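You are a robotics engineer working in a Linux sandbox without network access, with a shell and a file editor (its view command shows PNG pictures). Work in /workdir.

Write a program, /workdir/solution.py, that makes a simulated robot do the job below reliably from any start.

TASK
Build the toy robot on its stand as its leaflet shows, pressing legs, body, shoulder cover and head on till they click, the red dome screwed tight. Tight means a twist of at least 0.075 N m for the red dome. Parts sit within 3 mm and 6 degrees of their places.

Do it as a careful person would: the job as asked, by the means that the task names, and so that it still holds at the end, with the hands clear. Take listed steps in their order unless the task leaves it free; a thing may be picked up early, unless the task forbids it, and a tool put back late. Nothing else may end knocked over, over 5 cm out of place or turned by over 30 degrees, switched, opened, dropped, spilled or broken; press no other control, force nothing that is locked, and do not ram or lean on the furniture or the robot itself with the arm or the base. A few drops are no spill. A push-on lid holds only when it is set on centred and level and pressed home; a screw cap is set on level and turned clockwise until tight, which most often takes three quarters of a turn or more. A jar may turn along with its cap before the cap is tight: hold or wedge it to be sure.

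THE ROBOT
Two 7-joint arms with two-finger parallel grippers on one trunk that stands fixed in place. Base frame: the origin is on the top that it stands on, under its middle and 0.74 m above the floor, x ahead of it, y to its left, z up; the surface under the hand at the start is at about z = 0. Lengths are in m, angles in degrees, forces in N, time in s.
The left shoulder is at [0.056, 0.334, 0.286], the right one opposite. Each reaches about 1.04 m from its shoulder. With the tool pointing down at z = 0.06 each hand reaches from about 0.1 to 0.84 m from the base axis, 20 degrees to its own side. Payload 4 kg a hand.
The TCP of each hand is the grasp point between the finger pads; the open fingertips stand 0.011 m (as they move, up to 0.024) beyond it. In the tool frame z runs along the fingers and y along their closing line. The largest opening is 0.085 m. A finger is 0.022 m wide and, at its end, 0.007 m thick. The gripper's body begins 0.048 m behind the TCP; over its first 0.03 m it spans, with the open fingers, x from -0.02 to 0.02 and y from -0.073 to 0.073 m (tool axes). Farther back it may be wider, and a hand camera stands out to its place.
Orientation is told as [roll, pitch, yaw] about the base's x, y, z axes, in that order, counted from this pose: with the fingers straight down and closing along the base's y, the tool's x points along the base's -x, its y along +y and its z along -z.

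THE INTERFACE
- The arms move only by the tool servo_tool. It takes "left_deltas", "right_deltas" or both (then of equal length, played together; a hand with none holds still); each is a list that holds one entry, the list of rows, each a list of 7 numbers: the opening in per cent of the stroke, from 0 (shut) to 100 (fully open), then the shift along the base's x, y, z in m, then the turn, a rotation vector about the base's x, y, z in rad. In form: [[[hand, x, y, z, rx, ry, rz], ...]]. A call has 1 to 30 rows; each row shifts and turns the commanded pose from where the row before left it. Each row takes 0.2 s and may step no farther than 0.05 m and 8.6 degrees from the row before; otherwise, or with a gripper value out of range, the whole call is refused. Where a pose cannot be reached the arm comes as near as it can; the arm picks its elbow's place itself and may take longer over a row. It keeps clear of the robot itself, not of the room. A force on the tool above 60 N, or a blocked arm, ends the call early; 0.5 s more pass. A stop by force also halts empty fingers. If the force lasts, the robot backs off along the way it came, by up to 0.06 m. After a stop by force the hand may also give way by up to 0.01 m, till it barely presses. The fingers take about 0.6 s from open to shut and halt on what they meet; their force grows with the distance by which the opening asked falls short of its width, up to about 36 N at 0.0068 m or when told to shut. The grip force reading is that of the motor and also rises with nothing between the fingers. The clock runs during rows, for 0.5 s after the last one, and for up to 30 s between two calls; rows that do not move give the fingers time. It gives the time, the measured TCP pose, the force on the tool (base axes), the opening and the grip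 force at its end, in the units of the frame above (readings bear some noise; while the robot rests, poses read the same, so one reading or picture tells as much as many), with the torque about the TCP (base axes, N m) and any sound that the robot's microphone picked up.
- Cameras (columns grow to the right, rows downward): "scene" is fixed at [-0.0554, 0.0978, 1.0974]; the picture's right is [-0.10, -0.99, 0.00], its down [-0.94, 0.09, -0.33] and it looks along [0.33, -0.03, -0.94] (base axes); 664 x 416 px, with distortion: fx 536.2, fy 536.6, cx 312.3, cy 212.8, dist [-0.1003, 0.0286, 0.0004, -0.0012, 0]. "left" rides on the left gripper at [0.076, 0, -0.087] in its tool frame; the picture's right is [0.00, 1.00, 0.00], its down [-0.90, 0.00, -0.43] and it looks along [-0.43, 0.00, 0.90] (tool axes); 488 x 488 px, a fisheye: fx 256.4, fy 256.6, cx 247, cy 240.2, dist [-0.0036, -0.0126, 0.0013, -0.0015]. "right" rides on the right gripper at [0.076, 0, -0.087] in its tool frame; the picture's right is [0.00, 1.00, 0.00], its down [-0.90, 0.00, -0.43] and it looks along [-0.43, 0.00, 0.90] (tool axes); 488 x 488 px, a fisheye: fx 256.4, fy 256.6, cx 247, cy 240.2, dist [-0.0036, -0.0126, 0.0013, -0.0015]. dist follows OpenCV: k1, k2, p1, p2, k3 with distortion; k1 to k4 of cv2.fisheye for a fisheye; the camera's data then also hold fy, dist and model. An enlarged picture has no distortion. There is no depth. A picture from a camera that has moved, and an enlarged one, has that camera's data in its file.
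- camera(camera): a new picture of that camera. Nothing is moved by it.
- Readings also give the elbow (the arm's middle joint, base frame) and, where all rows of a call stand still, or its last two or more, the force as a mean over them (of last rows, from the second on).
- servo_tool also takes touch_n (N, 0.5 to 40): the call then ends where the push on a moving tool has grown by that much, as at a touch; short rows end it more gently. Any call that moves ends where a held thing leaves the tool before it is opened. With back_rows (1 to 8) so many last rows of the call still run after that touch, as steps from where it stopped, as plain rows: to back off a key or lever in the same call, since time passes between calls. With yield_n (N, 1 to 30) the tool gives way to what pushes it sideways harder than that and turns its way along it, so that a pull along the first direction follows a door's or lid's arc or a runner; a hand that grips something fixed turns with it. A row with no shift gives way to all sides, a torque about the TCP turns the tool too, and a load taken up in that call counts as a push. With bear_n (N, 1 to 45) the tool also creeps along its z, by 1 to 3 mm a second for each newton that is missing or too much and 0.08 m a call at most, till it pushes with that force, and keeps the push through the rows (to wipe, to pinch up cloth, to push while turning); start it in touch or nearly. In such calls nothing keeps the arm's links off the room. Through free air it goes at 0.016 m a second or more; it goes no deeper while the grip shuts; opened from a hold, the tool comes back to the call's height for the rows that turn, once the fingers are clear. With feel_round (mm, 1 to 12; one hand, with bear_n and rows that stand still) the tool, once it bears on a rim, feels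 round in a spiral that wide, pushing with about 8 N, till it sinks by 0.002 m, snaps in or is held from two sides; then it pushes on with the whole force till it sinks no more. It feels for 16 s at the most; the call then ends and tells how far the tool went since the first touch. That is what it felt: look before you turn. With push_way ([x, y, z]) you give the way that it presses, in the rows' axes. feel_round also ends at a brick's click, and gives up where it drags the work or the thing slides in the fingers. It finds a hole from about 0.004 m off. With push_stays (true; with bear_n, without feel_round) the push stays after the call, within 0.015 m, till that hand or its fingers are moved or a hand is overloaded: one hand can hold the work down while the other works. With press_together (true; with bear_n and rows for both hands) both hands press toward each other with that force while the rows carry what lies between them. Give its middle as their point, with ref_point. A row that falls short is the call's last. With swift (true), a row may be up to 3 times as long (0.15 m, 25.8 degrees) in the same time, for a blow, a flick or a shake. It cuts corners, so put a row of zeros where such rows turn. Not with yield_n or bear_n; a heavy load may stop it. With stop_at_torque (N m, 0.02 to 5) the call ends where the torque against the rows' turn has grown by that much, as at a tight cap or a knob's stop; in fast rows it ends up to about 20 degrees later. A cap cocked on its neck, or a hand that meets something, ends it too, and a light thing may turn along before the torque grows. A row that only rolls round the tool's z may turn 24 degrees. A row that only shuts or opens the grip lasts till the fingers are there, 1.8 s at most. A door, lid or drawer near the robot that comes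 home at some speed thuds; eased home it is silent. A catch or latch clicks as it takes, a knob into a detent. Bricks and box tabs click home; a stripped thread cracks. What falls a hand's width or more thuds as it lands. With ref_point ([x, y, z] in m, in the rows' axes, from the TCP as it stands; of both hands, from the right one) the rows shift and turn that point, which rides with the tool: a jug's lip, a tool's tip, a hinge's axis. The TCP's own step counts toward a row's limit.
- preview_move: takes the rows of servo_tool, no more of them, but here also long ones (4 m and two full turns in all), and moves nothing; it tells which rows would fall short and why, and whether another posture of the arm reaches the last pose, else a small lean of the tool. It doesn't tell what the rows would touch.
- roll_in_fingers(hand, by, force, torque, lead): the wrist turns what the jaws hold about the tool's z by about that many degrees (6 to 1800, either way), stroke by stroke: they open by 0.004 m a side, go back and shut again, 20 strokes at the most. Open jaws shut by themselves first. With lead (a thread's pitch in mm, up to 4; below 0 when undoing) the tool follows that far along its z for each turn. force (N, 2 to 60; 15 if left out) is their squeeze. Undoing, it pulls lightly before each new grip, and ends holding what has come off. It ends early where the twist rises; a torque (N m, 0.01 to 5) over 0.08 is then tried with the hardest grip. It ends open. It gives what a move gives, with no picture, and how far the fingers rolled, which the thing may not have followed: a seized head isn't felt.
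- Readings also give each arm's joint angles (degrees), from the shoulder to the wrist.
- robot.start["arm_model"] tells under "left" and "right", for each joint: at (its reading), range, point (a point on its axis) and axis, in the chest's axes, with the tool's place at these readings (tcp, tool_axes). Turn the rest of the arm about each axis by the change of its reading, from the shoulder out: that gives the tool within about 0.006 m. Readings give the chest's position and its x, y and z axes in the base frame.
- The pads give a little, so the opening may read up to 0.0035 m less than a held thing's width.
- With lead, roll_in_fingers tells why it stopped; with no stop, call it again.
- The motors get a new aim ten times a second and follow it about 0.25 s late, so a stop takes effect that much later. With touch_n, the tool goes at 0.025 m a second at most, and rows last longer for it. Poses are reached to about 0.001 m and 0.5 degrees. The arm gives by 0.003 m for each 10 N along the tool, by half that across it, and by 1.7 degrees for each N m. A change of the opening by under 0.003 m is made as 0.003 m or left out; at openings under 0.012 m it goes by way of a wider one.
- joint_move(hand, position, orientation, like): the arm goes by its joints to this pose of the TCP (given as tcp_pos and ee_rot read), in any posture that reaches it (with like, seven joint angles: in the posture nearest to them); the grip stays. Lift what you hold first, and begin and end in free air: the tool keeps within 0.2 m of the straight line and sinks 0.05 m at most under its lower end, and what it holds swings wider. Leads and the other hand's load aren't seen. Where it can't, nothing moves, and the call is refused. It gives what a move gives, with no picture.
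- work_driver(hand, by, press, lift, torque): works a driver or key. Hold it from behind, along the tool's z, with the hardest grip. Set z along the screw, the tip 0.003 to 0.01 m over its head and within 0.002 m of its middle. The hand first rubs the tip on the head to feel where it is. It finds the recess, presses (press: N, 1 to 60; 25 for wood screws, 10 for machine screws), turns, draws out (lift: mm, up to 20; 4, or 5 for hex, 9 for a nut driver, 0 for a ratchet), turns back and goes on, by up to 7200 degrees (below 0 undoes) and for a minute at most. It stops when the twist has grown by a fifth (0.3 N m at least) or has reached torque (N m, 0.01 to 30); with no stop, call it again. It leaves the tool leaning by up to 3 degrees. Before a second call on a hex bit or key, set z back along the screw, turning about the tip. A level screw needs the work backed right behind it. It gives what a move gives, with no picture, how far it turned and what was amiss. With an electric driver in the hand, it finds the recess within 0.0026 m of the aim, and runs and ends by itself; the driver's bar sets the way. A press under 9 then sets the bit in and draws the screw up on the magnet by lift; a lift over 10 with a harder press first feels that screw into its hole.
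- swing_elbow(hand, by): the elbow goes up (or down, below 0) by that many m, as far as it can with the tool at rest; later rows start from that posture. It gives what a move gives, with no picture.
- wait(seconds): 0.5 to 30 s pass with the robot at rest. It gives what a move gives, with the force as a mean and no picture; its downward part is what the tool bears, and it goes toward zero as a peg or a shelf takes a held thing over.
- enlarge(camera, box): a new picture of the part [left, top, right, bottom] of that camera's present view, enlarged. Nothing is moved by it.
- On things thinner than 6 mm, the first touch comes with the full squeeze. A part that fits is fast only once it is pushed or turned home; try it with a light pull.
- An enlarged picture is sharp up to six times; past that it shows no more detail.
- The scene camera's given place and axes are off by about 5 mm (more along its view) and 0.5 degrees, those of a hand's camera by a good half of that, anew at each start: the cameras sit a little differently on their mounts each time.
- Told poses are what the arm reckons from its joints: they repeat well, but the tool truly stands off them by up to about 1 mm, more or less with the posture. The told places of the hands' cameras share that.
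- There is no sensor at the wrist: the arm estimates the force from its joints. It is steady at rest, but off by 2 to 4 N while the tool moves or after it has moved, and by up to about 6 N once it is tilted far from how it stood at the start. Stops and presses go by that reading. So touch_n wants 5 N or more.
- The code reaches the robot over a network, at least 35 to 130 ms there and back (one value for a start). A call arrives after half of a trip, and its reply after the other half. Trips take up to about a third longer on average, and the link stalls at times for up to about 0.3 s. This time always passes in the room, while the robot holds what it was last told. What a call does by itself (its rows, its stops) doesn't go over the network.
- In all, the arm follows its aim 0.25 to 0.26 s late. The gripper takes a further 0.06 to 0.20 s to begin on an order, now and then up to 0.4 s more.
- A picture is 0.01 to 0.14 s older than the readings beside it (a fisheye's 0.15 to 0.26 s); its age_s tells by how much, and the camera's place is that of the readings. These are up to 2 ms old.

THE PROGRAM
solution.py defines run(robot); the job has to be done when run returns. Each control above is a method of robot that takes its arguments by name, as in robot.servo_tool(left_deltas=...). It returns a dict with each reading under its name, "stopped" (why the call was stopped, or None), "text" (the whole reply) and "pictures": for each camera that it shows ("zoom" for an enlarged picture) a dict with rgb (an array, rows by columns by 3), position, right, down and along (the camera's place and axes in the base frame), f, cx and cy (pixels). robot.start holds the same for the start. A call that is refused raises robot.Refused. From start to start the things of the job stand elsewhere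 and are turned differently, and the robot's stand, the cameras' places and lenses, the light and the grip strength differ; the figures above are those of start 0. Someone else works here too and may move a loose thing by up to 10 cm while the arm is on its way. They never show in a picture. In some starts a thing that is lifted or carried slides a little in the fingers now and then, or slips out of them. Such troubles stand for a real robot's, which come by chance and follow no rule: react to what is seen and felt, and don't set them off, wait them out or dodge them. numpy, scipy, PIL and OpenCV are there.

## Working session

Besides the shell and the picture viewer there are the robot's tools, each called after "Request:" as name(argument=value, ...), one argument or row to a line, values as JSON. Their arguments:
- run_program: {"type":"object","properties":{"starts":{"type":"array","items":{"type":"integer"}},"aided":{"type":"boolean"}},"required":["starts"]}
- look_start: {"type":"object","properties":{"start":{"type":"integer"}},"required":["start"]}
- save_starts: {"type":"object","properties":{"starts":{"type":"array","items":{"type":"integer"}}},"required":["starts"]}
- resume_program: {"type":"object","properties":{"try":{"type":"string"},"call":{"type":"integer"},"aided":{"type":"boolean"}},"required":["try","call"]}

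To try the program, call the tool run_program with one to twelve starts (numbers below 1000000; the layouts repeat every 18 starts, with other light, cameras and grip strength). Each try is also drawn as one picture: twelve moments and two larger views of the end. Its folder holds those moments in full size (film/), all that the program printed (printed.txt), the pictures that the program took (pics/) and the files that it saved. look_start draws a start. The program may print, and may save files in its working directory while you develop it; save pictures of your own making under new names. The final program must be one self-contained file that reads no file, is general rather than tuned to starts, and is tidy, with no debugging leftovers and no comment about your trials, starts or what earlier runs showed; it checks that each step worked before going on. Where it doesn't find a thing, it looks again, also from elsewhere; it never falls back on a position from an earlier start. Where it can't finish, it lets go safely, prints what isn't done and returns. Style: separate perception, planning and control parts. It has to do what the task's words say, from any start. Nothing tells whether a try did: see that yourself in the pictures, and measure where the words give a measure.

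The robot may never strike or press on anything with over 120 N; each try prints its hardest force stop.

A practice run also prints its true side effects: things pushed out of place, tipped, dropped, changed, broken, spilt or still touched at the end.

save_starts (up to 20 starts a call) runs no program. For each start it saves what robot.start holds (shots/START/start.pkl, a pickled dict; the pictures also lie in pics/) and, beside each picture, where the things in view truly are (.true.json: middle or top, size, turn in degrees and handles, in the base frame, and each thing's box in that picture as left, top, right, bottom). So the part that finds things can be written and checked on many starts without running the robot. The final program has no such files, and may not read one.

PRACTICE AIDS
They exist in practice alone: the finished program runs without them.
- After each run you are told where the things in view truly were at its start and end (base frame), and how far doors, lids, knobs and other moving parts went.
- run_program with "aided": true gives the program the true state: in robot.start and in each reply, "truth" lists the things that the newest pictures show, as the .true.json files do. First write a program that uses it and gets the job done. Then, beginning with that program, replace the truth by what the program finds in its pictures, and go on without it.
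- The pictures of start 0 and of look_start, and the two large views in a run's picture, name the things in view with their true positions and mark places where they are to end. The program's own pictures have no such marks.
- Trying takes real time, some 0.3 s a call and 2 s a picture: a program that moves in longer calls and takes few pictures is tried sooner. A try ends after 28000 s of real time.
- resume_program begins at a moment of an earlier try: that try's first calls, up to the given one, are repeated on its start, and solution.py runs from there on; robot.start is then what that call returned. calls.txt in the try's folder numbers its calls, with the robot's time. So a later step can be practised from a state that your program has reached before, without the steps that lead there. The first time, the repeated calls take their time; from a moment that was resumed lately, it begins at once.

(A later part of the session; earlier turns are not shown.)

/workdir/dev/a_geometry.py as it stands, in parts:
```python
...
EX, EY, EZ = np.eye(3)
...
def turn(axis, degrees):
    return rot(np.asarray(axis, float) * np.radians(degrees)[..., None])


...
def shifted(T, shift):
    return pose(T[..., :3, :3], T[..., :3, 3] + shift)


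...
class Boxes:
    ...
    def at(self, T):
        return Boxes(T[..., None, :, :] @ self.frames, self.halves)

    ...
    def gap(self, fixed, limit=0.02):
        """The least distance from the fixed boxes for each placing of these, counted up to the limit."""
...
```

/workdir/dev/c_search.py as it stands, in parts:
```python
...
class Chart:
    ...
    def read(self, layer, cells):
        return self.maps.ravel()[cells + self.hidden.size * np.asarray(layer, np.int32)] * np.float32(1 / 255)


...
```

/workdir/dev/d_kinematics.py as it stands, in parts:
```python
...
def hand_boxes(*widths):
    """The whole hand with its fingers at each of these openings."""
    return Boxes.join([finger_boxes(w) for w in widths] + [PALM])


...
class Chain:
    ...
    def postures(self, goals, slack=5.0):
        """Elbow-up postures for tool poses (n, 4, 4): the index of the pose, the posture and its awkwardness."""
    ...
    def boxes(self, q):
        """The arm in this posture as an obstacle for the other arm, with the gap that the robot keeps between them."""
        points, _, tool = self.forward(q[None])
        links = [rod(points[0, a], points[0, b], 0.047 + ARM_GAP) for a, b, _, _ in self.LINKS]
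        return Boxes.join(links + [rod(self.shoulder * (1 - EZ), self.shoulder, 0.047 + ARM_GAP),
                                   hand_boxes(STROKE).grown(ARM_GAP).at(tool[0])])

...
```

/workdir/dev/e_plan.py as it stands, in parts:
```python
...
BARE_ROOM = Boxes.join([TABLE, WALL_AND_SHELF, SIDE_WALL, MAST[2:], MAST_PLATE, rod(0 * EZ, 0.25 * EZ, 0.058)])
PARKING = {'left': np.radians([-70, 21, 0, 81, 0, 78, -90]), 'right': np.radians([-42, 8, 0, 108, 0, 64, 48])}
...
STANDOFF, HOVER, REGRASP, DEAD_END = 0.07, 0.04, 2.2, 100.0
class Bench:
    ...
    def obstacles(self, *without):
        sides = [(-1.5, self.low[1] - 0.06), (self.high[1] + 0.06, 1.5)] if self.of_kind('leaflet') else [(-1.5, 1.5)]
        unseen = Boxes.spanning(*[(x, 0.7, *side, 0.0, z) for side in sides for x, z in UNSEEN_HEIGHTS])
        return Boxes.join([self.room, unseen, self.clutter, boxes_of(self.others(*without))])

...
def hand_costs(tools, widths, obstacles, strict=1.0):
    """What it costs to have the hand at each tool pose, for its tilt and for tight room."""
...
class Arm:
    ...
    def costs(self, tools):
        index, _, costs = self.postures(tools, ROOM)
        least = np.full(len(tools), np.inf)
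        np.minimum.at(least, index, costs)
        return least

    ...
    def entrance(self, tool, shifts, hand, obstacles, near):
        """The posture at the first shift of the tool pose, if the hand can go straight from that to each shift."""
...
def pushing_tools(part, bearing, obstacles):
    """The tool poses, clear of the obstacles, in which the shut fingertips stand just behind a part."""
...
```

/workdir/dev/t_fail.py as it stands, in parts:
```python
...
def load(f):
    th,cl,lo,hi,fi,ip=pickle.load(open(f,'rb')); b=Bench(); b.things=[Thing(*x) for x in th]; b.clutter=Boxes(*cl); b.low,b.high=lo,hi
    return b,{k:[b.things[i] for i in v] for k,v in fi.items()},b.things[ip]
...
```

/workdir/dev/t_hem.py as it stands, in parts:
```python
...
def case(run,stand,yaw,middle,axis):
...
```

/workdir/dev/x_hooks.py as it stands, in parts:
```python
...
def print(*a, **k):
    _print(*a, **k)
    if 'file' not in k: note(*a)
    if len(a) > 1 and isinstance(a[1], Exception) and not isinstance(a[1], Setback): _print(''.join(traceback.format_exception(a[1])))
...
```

```bash
cd /workdir/dev; cat /tmp/a.txt; cat > t_hem3.py <<'E'
exec(open('/workdir/dev/t_hem.py').read().split("if __na"+"me__=='__main__':\n    if sys")[0])
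if sys.argv[1]=='a': a=np.radians(-72); sg=1; b,fi,part=case('048_start251',(0.226,0.021),96.0,(0.131,0.038,0.0055),(sg*np.cos(a),sg*np.sin(a),0.05))
else: b,fi,part=case('048_start246',(0.362,0.55),-152.0,(0.29,0.57,0.012),(1,0,0)); part.pose=pickle.load(open('/tmp/p264.pkl','rb'))[0]
b.room=BARE_ROOM; ob=b.obstacles(part)
for bearing in range(0,360,20):
    T=pushing_tools(part,bearing,ob); u=turn(EZ,float(bearing))@EX; row=[]
    for L in (0.024,0.064):
        ok=T[np.isfinite(hand_costs(shifted(T,L*u),0.0,ob))] if len(T) else T
        row+=[len(ok)]
        for arm in arms:
            c=arm.costs(ok) if len(ok) else np.zeros(0); f=ok[np.argsort(c)[:np.isfinite(c).sum()]]
            row+=[f"{len(arm.chain.postures(ok)[0]) if len(ok) else 0}/{len(f)}/{sum(arm.entrance(t,[-STANDOFF*t[:3,2],L*u],hand_boxes(0.0),ob,PARKING[arm.side]) is not None for t in f[:6])}"]
    tr=part.shape.boxes.at(shifted(part.pose,np.linspace(0,1,7)[:,None]*0.06*u+0.003*EZ)).gap(ob,0.001)
    print(bearing,len(T),row,f'track {tr.min()*1000:.1f}',flush=True)
E
(timeout 300 python3 t_hem3.py a > /tmp/a.txt 2>&1 &); timeout 300 python3 t_hem3.py b; sleep 5; cat /tmp/a.txt
```

```text
was [227.2  21.6   9.4] 95.79670501531217
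269 shove24@18 FAIL (38 slides) 49s [141.   20.7   5.5]
was [363.2 549.5  10. ] -152.2641932989776
0 50 [24, '267/17/6', '0/0/0', 0, '0/0/0', '0/0/0'] track -12.6
20 83 [52, '314/20/6', '46/0/0', 0, '0/0/0', '0/0/0'] track -12.7
40 41 [9, '32/2/2', '0/0/0', 0, '0/0/0', '0/0/0'] track -6.1
60 16 [0, '0/0/0', '0/0/0', 0, '0/0/0', '0/0/0'] track -3.7
80 9 [0, '0/0/0', '0/0/0', 2, '30/2/0', '0/0/0'] track -2.5
100 0 [0, '0/0/0', '0/0/0', 0, '0/0/0', '0/0/0'] track -0.9
120 0 [0, '0/0/0', '0/0/0', 0, '0/0/0', '0/0/0'] track -0.7
140 0 [0, '0/0/0', '0/0/0', 0, '0/0/0', '0/0/0'] track -0.7
160 0 [0, '0/0/0', '0/0/0', 0, '0/0/0', '0/0/0'] track -0.7
180 0 [0, '0/0/0', '0/0/0', 0, '0/0/0', '0/0/0'] track -0.7
200 0 [0, '0/0/0', '0/0/0', 0, '0/0/0', '0/0/0'] track -0.7
220 0 [0, '0/0/0', '0/0/0', 0, '0/0/0', '0/0/0'] track -0.7
240 0 [0, '0/0/0', '0/0/0', 0, '0/0/0', '0/0/0'] track -0.7
260 1 [0, '0/0/0', '0/0/0', 0, '0/0/0', '0/0/0'] track -0.7
280 13 [0, '0/0/0', '0/0/0', 0, '0/0/0', '0/0/0'] track -0.7
300 42 [0, '0/0/0', '0/0/0', 0, '0/0/0', '0/0/0'] track -0.7
320 45 [0, '0/0/0', '0/0/0', 0, '0/0/0', '0/0/0'] track -10.1
340 44 [3, '48/3/3', '0/0/0', 0, '0/0/0', '0/0/0'] track -12.7
was [227.2  21.6   9.4] 95.79670501531217
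0 0 [0, '0/0/0', '0/0/0', 0, '0/0/0', '0/0/0'] track -16.5
20 0 [0, '0/0/0', '0/0/0', 0, '0/0/0', '0/0/0'] track -16.6
40 0 [0, '0/0/0', '0/0/0', 0, '0/0/0', '0/0/0'] track -16.6
60 0 [0, '0/0/0', '0/0/0', 0, '0/0/0', '0/0/0'] track -10.3
80 0 [0, '0/0/0', '0/0/0', 0, '0/0/0', '0/0/0'] track 1.0
100 2 [0, '0/0/0', '0/0/0', 0, '0/0/0', '0/0/0'] track 1.0
120 0 [0, '0/0/0', '0/0/0', 0, '0/0/0', '0/0/0'] track 1.0
140 0 [0, '0/0/0', '0/0/0', 0, '0/0/0', '0/0/0'] track 1.0
160 0 [0, '0/0/0', '0/0/0', 0, '0/0/0', '0/0/0'] track 1.0
180 0 [0, '0/0/0', '0/0/0', 0, '0/0/0', '0/0/0'] track 1.0
200 0 [0, '0/0/0', '0/0/0', 0, '0/0/0', '0/0/0'] track 1.0
220 0 [0, '0/0/0', '0/0/0', 0, '0/0/0', '0/0/0'] track 1.0
240 0 [0, '0/0/0', '0/0/0', 0, '0/0/0', '0/0/0'] track 1.0
260 2 [0, '0/0/0', '0/0/0', 0, '0/0/0', '0/0/0'] track 1.0
280 12 [4, '0/0/0', '54/0/0', 0, '0/0/0', '0/0/0'] track 1.0
300 8 [6, '0/0/0', '88/2/2', 0, '0/0/0', '0/0/0'] track 0.5
320 0 [0, '0/0/0', '0/0/0', 0, '0/0/0', '0/0/0'] track -16.3
340 0 [0, '0/0/0', '0/0/0', 0, '0/0/0', '0/0/0'] track -16.4
```

```bash
cd /workdir/dev; ls -la; wc -l *.py | tail -30; cat mk.sh; cat ed.py
```

```text
total 428
drwxr-xr-x 2 agent agent  4096 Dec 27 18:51 .
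drwxr-xr-x 8 agent agent  4096 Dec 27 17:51 ..
-rw-r--r-- 1 agent agent  7621 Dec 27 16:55 a_geometry.py
-rw-r--r-- 1 agent agent  7089 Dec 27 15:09 b_models.py
-rw-r--r-- 1 agent agent 10982 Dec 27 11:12 b_shapes.py
-rwxr-xr-x 1 agent agent   146 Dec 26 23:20 both.sh
-rw-r--r-- 1 agent agent 10181 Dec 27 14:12 c_fit.py
-rw-r--r-- 1 agent agent 24846 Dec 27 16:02 c_search.py
-rw-r--r-- 1 agent agent  6057 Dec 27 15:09 c_track.py
-rw-r--r-- 1 agent agent 14598 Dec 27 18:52 d_kinematics.py
-rw-r--r-- 1 agent agent  6127 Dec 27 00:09 devfit.py
-rw-r--r-- 1 agent agent  1893 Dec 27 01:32 dv.py
-rw-r--r-- 1 agent agent   149 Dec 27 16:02 e1.py
-rw-r--r-- 1 agent agent  4921 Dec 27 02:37 e_grasps.py
-rw-r--r-- 1 agent agent 27194 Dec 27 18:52 e_plan.py
-rw-r--r-- 1 agent agent   343 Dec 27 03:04 ed.py
-rw-r--r-- 1 agent agent   796 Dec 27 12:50 ends.py
-rw-r--r-- 1 agent agent  9454 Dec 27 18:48 f_hand.py
-rw-r--r-- 1 agent agent   703 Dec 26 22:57 fake.py
-rw-r--r-- 1 agent agent  1432 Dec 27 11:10 final.py
-rw-r--r-- 1 agent agent 12990 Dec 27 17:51 g_crew.py
-rw-r--r-- 1 agent agent 23384 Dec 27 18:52 h_build.py
-rwxr-xr-x 1 agent agent   243 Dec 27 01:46 lg.sh
-rw-r--r-- 1 agent agent  2216 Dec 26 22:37 lib0.py
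-rwxr-xr-x 1 agent agent   466 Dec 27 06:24 mk.sh
-rwxr-xr-x 1 agent agent   115 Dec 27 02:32 seg.sh
-rw-r--r-- 1 agent agent   654 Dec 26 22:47 show.py
-rwxr-xr-x 1 agent agent  1089 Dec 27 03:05 sm.sh
-rw-r--r-- 1 agent agent  1343 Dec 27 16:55 t_217.py
-rw-r--r-- 1 agent agent   961 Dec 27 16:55 t_223.py
-rw-r--r-- 1 agent agent  1068 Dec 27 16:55 t_231.py
-rw-r--r-- 1 agent agent   715 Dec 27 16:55 t_234.py
-rw-r--r-- 1 agent agent   853 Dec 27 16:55 t_255.py
-rw-r--r-- 1 agent agent  1145 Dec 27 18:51 t_264.py
-rw-r--r-- 1 agent agent   880 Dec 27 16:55 t_ant.py
-rw-r--r-- 1 agent agent  1082 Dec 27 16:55 t_cal.py
-rw-r--r-- 1 agent agent  2019 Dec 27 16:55 t_detect.py
-rw-r--r-- 1 agent agent  1730 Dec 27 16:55 t_diag.py
-rw-r--r-- 1 agent agent  2424 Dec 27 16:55 t_drop.py
-rw-r--r-- 1 agent agent  1689 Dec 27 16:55 t_drop2.py
-rw-r--r-- 1 agent agent  1129 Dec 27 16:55 t_fail.py
-rw-r--r-- 1 agent agent   808 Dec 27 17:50 t_ghost.py
-rw-r--r-- 1 agent agent  1165 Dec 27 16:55 t_green.py
-rw-r--r-- 1 agent agent  2493 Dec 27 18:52 t_hem.py
-rw-r--r-- 1 agent agent  1176 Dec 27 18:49 t_hem2.py
-rw-r--r-- 1 agent agent  1149 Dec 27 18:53 t_hem3.py
-rw-r--r-- 1 agent agent  1602 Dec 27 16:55 t_hold.py
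-rw-r--r-- 1 agent agent   719 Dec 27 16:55 t_hold2.py
-rw-r--r-- 1 agent agent  2090 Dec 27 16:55 t_hold3.py
-rw-r--r-- 1 agent agent  1663 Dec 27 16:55 t_hold4.py
-rw-r--r-- 1 agent agent  1602 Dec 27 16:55 t_hold5.py
-rw-r--r-- 1 agent agent  2394 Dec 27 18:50 t_mast.py
-rw-r--r-- 1 agent agent  1421 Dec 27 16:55 t_mem.py
-rw-r--r-- 1 agent agent   839 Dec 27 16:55 t_miss.py
-rw-r--r-- 1 agent agent  1699 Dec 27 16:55 t_pick.py
-rw-r--r-- 1 agent agent  2698 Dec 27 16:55 t_plan.py
-rw-r--r-- 1 agent agent  1038 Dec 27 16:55 t_ref.py
-rw-r--r-- 1 agent agent  1257 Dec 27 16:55 t_rest.py
-rw-r--r-- 1 agent agent   844 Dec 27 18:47 t_slip.py
-rw-r--r-- 1 agent agent  1022 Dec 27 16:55 t_stat.py
-rw-r--r-- 1 agent agent   601 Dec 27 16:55 t_stat2.py
-rw-r--r-- 1 agent agent   862 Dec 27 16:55 t_sur.py
-rw-r--r-- 1 agent agent   602 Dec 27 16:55 t_take.py
-rw-r--r-- 1 agent agent   430 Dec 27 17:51 t_tmp.py
-rw-r--r-- 1 agent agent  1028 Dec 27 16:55 t_view.py
-rw-r--r-- 1 agent agent  1433 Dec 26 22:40 tri.py
-rw-r--r-- 1 agent agent  3525 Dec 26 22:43 x_dev.py
-rw-r--r-- 1 agent agent  6115 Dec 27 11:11 x_hooks.py
-rw-r--r-- 1 agent agent  1094 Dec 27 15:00 x_ref.py
-rw-r--r-- 1 agent agent   409 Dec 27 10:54 x_shift.py
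-rw-r--r-- 1 agent agent  2252 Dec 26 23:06 x_survey.py
-rw-r--r-- 1 agent agent   895 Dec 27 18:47 zs.py
    37 t_hem.py
    14 t_hem2.py
    14 t_hem3.py
    29 t_hold.py
    13 t_hold2.py
    31 t_hold3.py
    25 t_hold4.py
    24 t_hold5.py
    31 t_mast.py
    24 t_mem.py
    13 t_miss.py
    20 t_pick.py
    35 t_plan.py
    16 t_ref.py
    18 t_rest.py
    15 t_slip.py
    19 t_stat.py
    10 t_stat2.py
    12 t_sur.py
    13 t_take.py
     6 t_tmp.py
    15 t_view.py
    25 tri.py
    58 x_dev.py
    87 x_hooks.py
    16 x_ref.py
    10 x_shift.py
    40 x_survey.py
    11 zs.py
  4157 total
#!/bin/bash
# mk.sh [state file to resume from] [extra dev file]
cd /workdir/dev
cat a_geometry.py b_shapes.py b_models.py c_fit.py c_search.py c_track.py d_kinematics.py e_grasps.py e_plan.py f_hand.py g_crew.py h_build.py x_hooks.py $2 > ../solution.py
echo "RESUME = '$1'; STEPS = ${STEPS:-999}" >> ../solution.py
python3 -m pyflakes ../solution.py 2>/dev/null | grep -v "imported but unused"; python3 -c "compile(open('/workdir/solution.py').read(),'s','exec')"
def sub(f,*pairs):
    f='/workdir/dev/'+f; s=open(f).read()
    for a,b in zip(pairs[::2],pairs[1::2]):
        assert s.count(a)==1,(f,a,s.count(a)); s=s.replace(a,b)
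    open(f,'w').write(s)
def between(f,a,b,new):
    f='/workdir/dev/'+f; s=open(f).read(); i=s.index(a); j=s.index(b,i) if b else len(s); open(f,'w').write(s[:i]+new+s[j:])
```

```bash
cd /workdir/dev; cat e_plan.py
```

```text
# ======================================================================================================================
# Planning: how a part gets from where it lies to its seat
# ======================================================================================================================

ROOM = Boxes.join([TABLE, WALL_AND_SHELF, SIDE_WALL, MAST])
BARE_ROOM = Boxes.join([TABLE, WALL_AND_SHELF, SIDE_WALL, MAST[2:], MAST_PLATE, rod(0 * EZ, 0.25 * EZ, 0.058)])
PARKING = {'left': np.radians([-70, 21, 0, 81, 0, 78, -90]), 'right': np.radians([-42, 8, 0, 108, 0, 64, 48])}
VIEWING = (turn(EZ, np.arange(0.0, 360, 30))[:, None] @ turn(EX, np.array([0.0, -20, 20]))[:, None, None]
           @ turn(EY, np.array([0.0, -20, 20, -40]))[:, None, None, None]).reshape(-1, 3, 3) @ TOOL_DOWN
SHOVING = np.array([turn(EZ, yaw) @ turn(EX, roll) @ turn(EY, pitch) @ TOOL_DOWN for yaw in np.arange(0.0, 360, 15)
                    for roll in (0.0, -18, 18, -36, 36) for pitch in (0.0, -18, 18, -36, 36, -54, -68)
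                    if abs(roll) + abs(pitch) < 73])
UNSEEN_HEIGHTS = ((0.0, 0.11), (0.49, 0.2), (0.54, 0.3))
STANDOFF, HOVER, REGRASP, DEAD_END = 0.07, 0.04, 2.2, 100.0


class Bench:
    """What stands on the table, what has been felt there or is astray, and the corners of what was looked over.

    The mast is given a wide berth unless a part cannot be reached that way.
    """

    def __init__(self):
        self.things, self.clutter, self.bumps, self.astray = [], NOTHING, NOTHING, []
        self.low, self.high, self.room = np.zeros(2), np.zeros(2), ROOM

    def of_kind(self, kind):
        return [thing for thing in self.things if thing.kind == kind]

    def others(self, *without):
        return [thing for thing in self.things if thing not in without]

    def obstacles(self, *without):
        sides = [(-1.5, self.low[1] - 0.06), (self.high[1] + 0.06, 1.5)] if self.of_kind('leaflet') else [(-1.5, 1.5)]
        unseen = Boxes.spanning(*[(x, 0.7, *side, 0.0, z) for side in sides for x, z in UNSEEN_HEIGHTS])
        return Boxes.join([self.room, unseen, self.clutter, boxes_of(self.others(*without))])

    def free_spots(self, part, count=24):
        """The level spots with the most room for a part."""
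        spots = lattice((0.12, self.low[1] + 0.05), (0.46, self.high[1] - 0.05), 0.015).reshape(-1, 3)
        ring = 0.5 * part.shape.size * turn(EZ, np.arange(0.0, 360, 45)) @ EX
        heights = top_heights(spots[:, None] + ring, plates_of(self.things))
        spots = (spots + heights[:, :1] * EZ)[np.ptp(heights, axis=1) < MM]
        taken = [solids_of(self.others(part)), self.clutter, self.bumps, boxes_of(self.astray).grown(0.1)]
        room = Boxes.join(taken).clearance(spots + 0.015 * EZ)
        worth = np.where(room > 0.5 * part.shape.size + 0.004, np.minimum(room, 0.08), -np.inf)
        worth, kept = worth - 0.03 * np.linalg.norm(spots - part.middle, axis=1), []
        while len(kept) < count and np.isfinite(worth).any():
            kept.append(spots[worth.argmax()])
            worth[np.linalg.norm(spots - kept[-1], axis=1) < 0.04] = -np.inf
        return np.reshape(kept, (-1, 3))


class Seat:
    """A place for a part on its hosts; a part that sits on two lies in line with them."""

    def __init__(self, joint, place, hosts):
        self.joint, self.place, self.hosts = joint, place, hosts

    @property
    def mouths(self):
        return np.array([carry(host.pose @ self.place, [self.joint.mouth])[0] for host in self.hosts])

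    @property
    def pose(self):
        """The level pose straight under the mouths, which is the one to aim at even if the hosts lean."""
        mouths, across = self.mouths, (self.hosts[0].pose @ self.place)[:3, 0]
        if len(mouths) > 1:
            across = (mouths[1] - mouths[0]) * np.sign((mouths[1] - mouths[0]) @ across)
        R = turn(EZ, heading(across))
        return pose(R, mouths.mean(0) - R @ self.joint.mouth)

    @property
    def overhang(self):
        """The level way that leads the part away from the host."""
        return self.pose[:3, :3] @ self.joint.aside

    def holds(self, part):
        return apart(part.shape, part.pose, self.pose) < 0.0035

    def offset(self, part):
        """Where the part's peg is, from the mouth."""
        return carry(part.shape.likest(part.pose, self.pose), [self.joint.peg])[0] - self.mouths.mean(0)

    def has_caught(self, part):
        """Whether the part has gone some way into a tight seat, about as it should."""
        x, y, z = self.offset(part)
        return (not self.joint.drop and np.hypot(x, y) < 0.004 and -self.joint.entry - 0.003 < z < -0.001
                and angle(inverse(self.pose) @ part.shape.likest(part.pose, self.pose)) < 15)

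    def taken(self, kind, bench, *without):
        """Whether a part of this kind sits there."""
        peg = carry(self.pose, [self.joint.peg])[0]
        return any(np.linalg.norm((carry(thing.pose, [self.joint.peg])[0] - peg)[:2]) < 0.006
                   for thing in bench.of_kind(kind) if thing not in without)


def seats_on(kind, joint, hosts):
    groups = [hosts] if kind == 'hip' else [[host] for host in hosts]
    return [Seat(joint, place, group) for group in groups for place in joint.places]


@functools.cache
def jaw_boxes(width):
    """The room that the fingers take as they close on a thing of this width."""
    wide = finger_boxes(width + PLAY)
    return Boxes.join([finger_boxes(width)[:2], wide[:4], wide[4:].grown(1.5 * MM)])


def penalty(gaps, least, ample):
    return np.where(gaps < least, np.inf, ramp(gaps, ample, least))


def hand_costs(tools, widths, obstacles, strict=1.0):
    """What it costs to have the hand at each tool pose, for its tilt and for tight room."""
    tilts, widths = slant(-tools[..., :3, 2]), np.broadcast_to(widths, tools.shape[:-2])
    costs = np.where((tilts < 95) & (tools[..., 2, 3] > 0), (tilts / 55) ** 2, np.inf)
    for width in np.unique(widths):
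        chosen = np.isfinite(costs) & (widths == width)
        costs[chosen] += penalty(jaw_boxes(width).at(tools[chosen]).gap(obstacles, 0.005), 0.0015 * strict, 0.005)
    chosen = np.isfinite(costs)
    costs[chosen] += penalty(PALM.at(tools[chosen]).gap(obstacles, 0.016), 0.002 + 0.004 * strict, 0.016)
    return costs


class Arm:
    """One arm as the planner sees it, with the other one parked."""

    def __init__(self, side, chains):
        other = next(name for name in chains if name != side)
        self.side, self.chain = side, chains[side]
        self.partner = chains[other].boxes(PARKING[other])

    def postures(self, tools, obstacles):
        """The postures that reach the tool poses with the arm clear: the index of the pose, the posture, its cost."""
        index, q, awkward = self.chain.postures(tools)
        costs = 1.5 * awkward + penalty(self.chain.room(q, Boxes.join([obstacles, self.partner])), 0.008, 0.03)
        body = Boxes.join([self.partner, self.chain.column.grown(0.015)])
        costs += penalty(PALM.at(tools).gap(body), 0.005, 0.02)[index]
        keep = costs < 3.0
        return index[keep], q[keep], costs[keep]

    def costs(self, tools):
        index, _, costs = self.postures(tools, ROOM)
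        least = np.full(len(tools), np.inf)
        np.minimum.at(least, index, costs)
        return least

    def viewpoint(self, thing, bearing, distance, obstacles, others, near):
        """The cost and the posture for a good look down at a thing from about this bearing."""
        swing, steep, farther = (v.ravel() for v in np.meshgrid([0, -25, 25, -50, 50], [36, 24, 48, 10], [1, 1.3, 1.7]))
        sights = -turn(EZ, 1.0 * bearing + swing) @ turn(EY, 1.0 * steep) @ EZ
        eyes = thing.middle - sights * distance * farther[:, None]
        probes = thing.middle + 0.6 * (thing.hull - thing.middle)
        hidden = np.array([others.hide(probes[probes[:, 2] >= thing.middle[2]], eye).mean() for eye in eyes])
        seen = sights @ (VIEWING @ CAMERA_AXES)
        x, y = np.moveaxis(seen[..., :2] / np.maximum(seen[..., 2:], 0.01), -1, 0)
        framed = (np.abs(x) < 0.3) & (-0.5 < y) & (y < 0.22)
        costs = (np.abs(swing) / 30 + np.abs(steep - 36) / 18 + 2 * (farther - 1) + 4 * hidden
                 + slant(-VIEWING[:, None, :, 2]) / 50 + np.where(framed, 0, np.inf))
        order = np.argsort(costs, axis=None)[:np.isfinite(costs).sum()]
        for batch in np.array_split(order, len(order) // 120):
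            turned, eye = np.unravel_index(batch, costs.shape)
            tools = pose(VIEWING[turned], eyes[eye] - VIEWING[turned] @ CAMERA_PLACE)
            clear = hand_boxes(STROKE).at(tools).gap(Boxes.join([obstacles, self.partner]), 0.03) > 0.022
            index, postures, awkward = self.postures(tools[clear], obstacles)
            totals = costs.ravel()[batch[clear][index]] + awkward + 0.25 * np.abs(postures - near).max(1)
            if (awkward < 1.2).any():
                return totals.min(), postures[totals.argmin()]
        return np.inf, None

    def entrance(self, tool, shifts, hand, obstacles, near):
        """The posture at the first shift of the tool pose, if the hand can go straight from that to each shift."""
        ways = [shifted(tool, np.linspace(0, 1, 8)[1:, None] * shift) for shift in shifts]
        everything = Boxes.join([obstacles, self.partner, self.chain.column])
        if hand.at(np.concatenate(ways)).gap(everything, 0.002).min() < 0.0:
            return None
        _, postures, costs = self.postures(tool[None], obstacles)
        for q in postures[np.argsort(costs + 0.08 * np.abs(postures - near).sum(1))][:4]:
            paths = [self.chain.follow(q, way) for way in ways]
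            if all(path is not None and self.chain.room(path, obstacles).min() > 0.005 for path in paths):
                return paths[0][-1]
        return None


class Berth:
    """A pose in which a part is taken or left; `costs` rates it by arm, drop, likeness, grasp and half turn."""

    def __init__(self, shape, T, obstacles, arms, seat=None, toll=0.0):
        self.shape, self.seat, self.toll, self.onward, self.lies = shape, seat, toll, DEAD_END, shape.likenesses()
        self.drops = np.linspace(0, seat.joint.drop, 1 + int(seat.joint.drop / 0.0066)) if seat else np.zeros(1)
        self.poses = shifted(T @ self.lies, self.drops[:, None, None] * EZ)
        grasps = grasps_of(shape)
        holds = grasps.tools[:, None] @ HALF_TURN
        tools = self.poses[:, :, None, None] @ holds
        costs = hand_costs(tools, grasps.widths[:, None], obstacles)
        costs += self.surcharges(holds, grasps.centres, grasps.spreads)
        widths = np.broadcast_to(grasps.widths[:, None], costs.shape)
        for rise in (0.015, 0.035, 0.06) if arms[0] else ():
            free = np.isfinite(costs)
            raised = hand_costs(shifted(tools[free], rise * EZ), widths[free], obstacles, 0.0)
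            costs[free] += np.where(np.isfinite(raised), 0, np.inf)
        self.costs = np.array([costs + self.arm_costs(arm, tools, costs, grasps.groups) if arm else costs + 0.3
                               for arm in arms])

    def surcharges(self, holds, centres, spreads):
        """What a drop costs, a hold that the push into the seat would twist or tip, and one that spoils the view."""
        if self.seat is None:
            return np.zeros(self.poses.shape[:2] + holds.shape[:2])
        poses, joint = self.poses[:, :, None, None], self.seat.joint
        tools = poses @ holds
        levers = carry(poses, centres[:, None, None])[..., 0, :] - carry(self.seat.pose, [joint.peg])
        twists = np.abs((np.cross(levers, EZ) * tools[..., :3, 1]).sum(-1)) / spreads[:, None]
        tipping = np.linalg.norm(levers[..., :2], axis=-1) / 0.02 * joint.clicks
        sights = unit(carry(tools, [CAMERA_PLACE]) - carry(poses, [self.shape.middle]))[..., 0, :]
        blind = 0.6 * ramp(slant(sights), 25, 10) + 1.5 * ramp(sights @ self.seat.overhang, -0.002, -0.006)
        costs = 50 * self.drops[:, None, None, None] + 0.3 * twists + tipping ** 2 + blind
        if joint.screws:
            upright = (slant(-holds[..., :3, 2]) < 6) & (np.linalg.norm(holds[..., :2, 3], axis=-1) < 0.002)
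            costs += np.where(upright, 0.0, 2 * REGRASP)
        return costs

    @staticmethod
    def arm_costs(arm, tools, costs, groups):
        """The arm's costs, worked out once for all holds that turn the tool alike."""
        _, likeness, grasp, half = np.indices(costs.shape, sparse=True)
        keys = np.broadcast_to((likeness * (groups.max() + 1) + groups[grasp]) * 2 + half, costs.shape)
        order = np.argsort(costs, axis=None)[:np.isfinite(costs).sum()]
        used, first = np.unique(keys.ravel()[order], return_index=True)
        table = np.full(keys.max() + 1, np.inf)
        table[used] = arm.costs(tools.reshape(-1, 4, 4)[order[first]])
        return table[keys]

    @property
    def leaving(self):
        return self.costs.min((1, 2))

    @property
    def taking(self):
        return self.costs[:, 0].min(1) + grasps_of(self.shape).flaws[:, None]

    def strike(self, side, grasp, half, likeness=slice(None)):
        """Rules out a hold that has failed a closer check, and doubts those that turn the tool alike."""
        groups, costs = grasps_of(self.shape).groups, self.costs[side % len(self.costs)]
        costs[:, likeness, groups == groups[grasp], half] += 0.7
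        costs[:, likeness, grasp, half] = np.inf


def grounded(shape, T):
    """The pose in which the shape, turned as in T, touches the table at the origin."""
    corners = shape.hull @ T[:3, :3].T
    return pose(T[:3, :3], -corners.mean(0) * (1 - EZ) - corners[:, 2].min() * EZ)


class Placing(NamedTuple):
    """Where to leave a part: the seat if any, its pose in that, how far above it is let go, the posture over it."""
    seat: Seat
    lie: np.ndarray
    drop: float
    posture: np.ndarray = None

    @property
    def pose(self):
        return self.seat.pose @ self.lie if self.seat else self.lie


class Pick(NamedTuple):
    """How to take a part: its pose, the tool's pose in it, the posture from which the hand goes in, where it goes."""
    arm: Arm
    pose: np.ndarray
    grasp: int
    half: int
    hold: np.ndarray
    posture: np.ndarray
    placing: Placing = None


class Itinerary:
    """The cheapest ways of a part to one of the seats, by way of a holder or the table where it needs another grip."""

    def __init__(self, bench, arms, part, seats, regrasp, failed=()):
        self.bench, self.arms, self.part, self.grasps = bench, arms, part, grasps_of(part.shape)
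        self.obstacles, self.regrasp, self.checks, shape = bench.obstacles(part), regrasp, 250, part.shape
        self.failed = [(arms.index(pick.arm), pick.grasp, pick.half) for pick in failed]
        self.goals = [self.berth(seat.pose, seat) for seat in seats]
        holder = HOLDERS.get(part.kind)
        boards = [board for board in bench.things if holder and board.kind == holder.host and board.share]
        holders = seats_on(part.kind, holder, boards) if holder else []
        self.stops = [self.berth(seat.pose, seat) for seat in holders
                      if not seat.taken(part.kind, bench, part) and self.fits(seat)]
        for T, margin in shape.rests:
            rolls = not shape.turns and abs(T[2, 2]) < 0.99
            if margin > 9:
                self.stops.append(Berth(shape, T, TABLE, [None], toll=1.4 * max(ramp(margin, 25, 10), rolls)))
        self.last_resort = Berth(shape, grounded(shape, part.pose), TABLE, [None])
        self.rate()

    def berth(self, T, seat=None):
        """The berth at a pose, without the holds that have failed before."""
        berth = Berth(self.part.shape, T, self.obstacles, self.arms, seat)
        for hold in self.failed:
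            berth.strike(*hold)
        return berth

    def fits(self, seat):
        others = Boxes.join([boxes_of(self.bench.others(self.part, *seat.hosts)), self.bench.clutter])
        return self.part.shape.boxes.at(seat.pose).gap(others) > 0.002

    def rate(self):
        """Works out what remains to be paid after each stop, and with each arm, grasp and half turn."""
        berths, taking = self.goals + self.stops, [stop.taking + stop.toll * self.regrasp for stop in self.stops]
        leaving = np.broadcast_arrays(*[berth.leaving for berth in berths], np.zeros((len(self.arms), 1, 1)))[:-1]
        onward = np.r_[np.zeros(len(self.goals)), np.full(len(self.stops), DEAD_END)]
        for _ in range(4):
            totals = leaving + onward[:, None, None, None]
            self.remaining, self.next = totals.min(0), totals.argmin(0)
            onward[len(self.goals):] = [min(self.regrasp + (each + self.remaining).min(), DEAD_END) for each in taking]
        for berth, value in zip(berths, onward):
            berth.onward = value

    def totals(self, berth):
        """What the whole way from a berth costs, by arm, likeness, grasp and half turn."""
        return berth.costs[:, 0] + (self.grasps.flaws[:, None] + self.remaining)[:, None]

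    def pick(self, T, postures, active, bound=DEAD_END):
        """The best way to take the part from a pose that has been checked all the way to a seat, or None."""
        start, switching = self.berth(T), [arm.side != active for arm in self.arms]
        while self.checks > 0:
            totals = self.totals(start) + 0.4 * np.reshape(switching, (-1, 1, 1, 1))
            if totals.min() > bound:
                break
            self.checks -= 1
            side, likeness, grasp, half = np.unravel_index(totals.argmin(), totals.shape)
            arm, T, hold = self.arms[side], start.poses[0, likeness], self.grasps.tools[grasp] @ HALF_TURN[half]
            tool, berth = T @ hold, (self.goals + self.stops)[self.next[side, grasp, half]]
            posture = arm.entrance(tool, [-STANDOFF * tool[:3, 2], STANDOFF * EZ], self.hand(grasp), self.obstacles,
                                   postures[arm.side])
            if posture is None:
                start.strike(side, grasp, half, likeness)
                continue
            pick = Pick(arm, T, grasp, half, hold, posture)
            placing = next(self.placings(pick, [berth], 1.0), None)
            if placing and self.leads_on(pick, placing, berth, postures):
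                return pick._replace(placing=placing)
            berth.strike(side, grasp, half)
            self.rate()
        return None

    def hand(self, grasp):
        return Boxes.join([jaw_boxes(self.grasps.widths[grasp]), PALM])

    def leads_on(self, pick, placing, berth, postures):
        """Whether the part can be carried to its placing and, if that is only a stop, be taken on from there."""
        arm, loaded = pick.arm, Boxes.join([self.hand(pick.grasp), self.part.shape.boxes.at(inverse(pick.hold))])
        router = Router(arm.chain, Boxes.join([self.obstacles, arm.partner]), loaded, [pick.posture, placing.posture])
        return router.route() and (berth in self.goals or self.pick(
            placing.pose, postures | {arm.side: placing.posture}, arm.side, berth.onward - self.regrasp + 2.0))

    def destination(self, pick, aside):
        """Where to bring the part as it is really held: as planned if that still goes; aside is on the table."""
        berths = [berth for berth in self.goals + self.stops if not (aside and berth.seat)]
        planned = None if aside else self.checked(pick, pick.placing, 0.0)
        return planned or next(itertools.chain(self.placings(pick, berths, 0.0),
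                                               self.placings(pick, [self.last_resort], 0.0)), None)

    def placings(self, pick, berths, strict):
        """The ways to leave the part in one of the berths, the best first."""
        grasps, grasp, hold, options = self.grasps, pick.grasp, pick.hold, []
        for berth in berths:
            obstacles = self.obstacles if berth.seat else TABLE
            costs = hand_costs(berth.poses @ hold, grasps.widths[grasp], obstacles, strict)
            costs += berth.surcharges(hold[None, None], grasps.centres[[grasp]], grasps.spreads[[grasp]])[..., 0, 0]
            if berth.seat:
                costs += pick.arm.costs((berth.poses @ hold).reshape(-1, 4, 4)).reshape(costs.shape)
            order = np.argsort(costs, axis=None)[:min(np.isfinite(costs).sum(), 4 if berth.seat else 1)]
            options += [(costs.flat[k] + berth.onward, berth, *np.unravel_index(k, costs.shape)) for k in order]
        for _, berth, drop, likeness in sorted(options, key=lambda option: option[0]):
            T = berth.poses[0, likeness]
            lies = [berth.lies[likeness]] if berth.seat else self.on_table(berth, T, pick.arm, grasp, hold, strict)
            yield from filter(None, (self.checked(pick, Placing(berth.seat, lie, berth.drops[drop]), strict)
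                                     for lie in lies))

    def checked(self, pick, placing, strict):
        """The placing with its posture if the hand can get in and out, else None."""
        tool, hand = shifted(placing.pose, placing.drop * EZ) @ pick.hold, self.hand(pick.grasp)
        shifts = [HOVER * EZ, -STANDOFF * tool[:3, 2]]
        if placing.seat:
            out, aside = (placing.seat.joint.entry - placing.drop) * EZ, placing.seat.overhang
            shifts = [out + aside + HOVER * EZ, out + 0.008 * EZ, shifts[1]]
        posture = pick.arm.entrance(tool, shifts, hand.grown((strict - 1) * MM), self.obstacles, pick.posture)
        return None if posture is None else placing._replace(posture=posture)

    def on_table(self, berth, rest, arm, grasp, hold, strict):
        """Poses on free spots in which the part can be left so and then be taken with a better grip."""
        grasps = self.grasps
        moves = pose(turn(EZ, np.arange(0.0, 360, 30)), self.bench.free_spots(self.part)[:, None]).reshape(-1, 4, 4)
        costs = hand_costs(moves @ rest @ hold, grasps.widths[grasp], self.obstacles, strict)
        moves, costs = moves[np.argsort(costs)[:120]], np.sort(costs)[:120]
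        costs += arm.costs(moves @ rest @ hold)
        totals = self.totals(berth)
        ceiling, onward = totals.min() + 2.0, np.full(len(moves), np.inf if strict else DEAD_END)
        for _ in range(6):
            side, likeness, then, half = best = np.unravel_index(totals.argmin(), totals.shape)
            if totals[best] < ceiling:
                tools = moves @ berth.poses[0, likeness] @ grasps.tools[then] @ HALF_TURN[half]
                onward = np.minimum(onward, hand_costs(tools, grasps.widths[then], self.obstacles)
                                    + self.arms[side].costs(tools) + totals[best] - berth.costs[0, 0][best[1:]])
            totals[side, :, grasps.groups == grasps.groups[then]] = np.inf
        order = np.argsort(costs + onward)[:4]
        return moves[order[np.isfinite(costs + onward)[order]]] @ rest


class Shove(NamedTuple):
    """A push with the shut fingers: the tool's pose behind the part, the way, the posture from which it goes in."""
    arm: Arm
    tool: np.ndarray
    way: np.ndarray
    posture: np.ndarray


def promising_slides(itinerary):
    """The clear slides of a part; first come those that let it be gripped or bring it nearer to a free spot."""
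    part, spots = itinerary.part, itinerary.bench.free_spots(itinerary.part)
    ways = np.concatenate([length * turn(EZ, np.arange(0.0, 360, 20)) @ EX for length in (0.02, 0.04, 0.06)])
    tracks = shifted(part.pose, np.linspace(0, 1, 7)[:, None, None] * ways + 0.003 * EZ)
    gaps = part.shape.boxes.at(tracks).gap(itinerary.obstacles, 0.001)
    ways, spots = ways[gaps.min(0) > gaps[0] - 0.0015], spots[spots[:, 0] > 0.2] - part.middle
    before, after = np.linalg.norm(spots, axis=1), np.linalg.norm(spots - ways[:, None], axis=2)
    costs = np.minimum([itinerary.totals(itinerary.berth(shifted(part.pose, way))).min() for way in ways], DEAD_END)
    costs -= 40 * (before.min(initial=1) - after.min(1, initial=1))
    return ways[np.argsort(costs)]


def pushing_tools(part, bearing, obstacles):
    """The tool poses, clear of the obstacles, in which the shut fingertips stand just behind a part."""
    hand, way = hand_boxes(0.0), turn(EZ, bearing) @ EX
    corners = carry(pose(SHOVING), hand[:2].corners())
    depths = corners[..., 2:].min(1)
    lowness = ramp(corners[..., 2:] - depths[:, None], 0.006, 0.0)
    tips = carry(part.pose, [part.shape.weight]) - (corners * lowness).sum(1) / lowness.sum(1)
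    tips[:, 2:] = part.hull[:, 2].min() + 0.003 - depths
    entering = Boxes.join(hand.at(pose(p=-back * EZ)) for back in (0.0, 0.02, 0.04))
    tools, near = pose(SHOVING, tips - 0.01 * way), np.ones(len(SHOVING), bool)
    for _ in range(30):
        near[near] = entering.at(tools[near]).gap(part.boxes, 0.004) < 0.003
        tools[near] = shifted(tools[near], -0.0025 * way)
    tools = tools[~near & (hand[:2].at(shifted(tools, 0.012 * way)).gap(part.boxes) < -0.002)]
    return tools[np.isfinite(hand_costs(tools, 0.0, obstacles))]


def shove_for(itinerary, postures, tried):
    """A push, other than the ways tried, that slides a hemmed-in part to where the fingers have more room, or None."""
    part, obstacles = itinerary.part, itinerary.obstacles
    behind = functools.cache(lambda bearing: pushing_tools(part, bearing, obstacles))
    for way in promising_slides(itinerary):
        if any(unit(way) @ unit(other) > 0.99 for other in tried):
            continue
        tools, way = behind(round(heading(way))), way + 0.004 * unit(way)
        room = hand_costs(tools, 0.0, obstacles) + hand_costs(shifted(tools, way), 0.0, obstacles)
        tools, room = tools[np.isfinite(room)], room[np.isfinite(room)]
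        costs = np.array([room + arm.costs(tools) for arm in itinerary.arms])
        for k in np.argsort(costs, axis=None)[:min(np.isfinite(costs).sum(), 20)]:
            arm, tool = itinerary.arms[k // len(tools)], tools[k % len(tools)]
            posture = arm.entrance(tool, [-STANDOFF * tool[:3, 2], way], hand_boxes(0.0), obstacles, postures[arm.side])
            if posture is not None:
                return Shove(arm, tool, way, posture)
    return None


class Doubt:
    """The odds of where a hole lies about the place where it is seen; they spread most along the line of sight."""

    SPOTS = lattice((-0.005, -0.005), (0.0051, 0.0051), 0.0002)

    def __init__(self):
        self.odds = self.missed = np.ones(self.SPOTS.shape[:2])

    def renew(self, sight):
        """Starts from a new look; what was felt before still counts, but less."""
        along = unit(sight * (1 - EZ))
        distances = np.hypot(self.SPOTS @ along / (1.1 * MM), self.SPOTS @ np.cross(EZ, along) / (0.6 * MM))
        self.odds, self.missed = (1 + distances ** 2 / 4) ** -3, self.missed ** 0.7

    def likeliest(self):
        return self.SPOTS.reshape(-1, 3)[cv2.GaussianBlur(self.odds * self.missed, (0, 0), 2.0).argmax()]

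    def rule_out(self, *spots):
        distances = np.min([np.linalg.norm((self.SPOTS - spot)[..., :2], axis=-1) for spot in spots], 0)
        self.missed = self.missed * (0.05 + 0.95 * ramp(distances, 0.35 * MM, 0.75 * MM))
```

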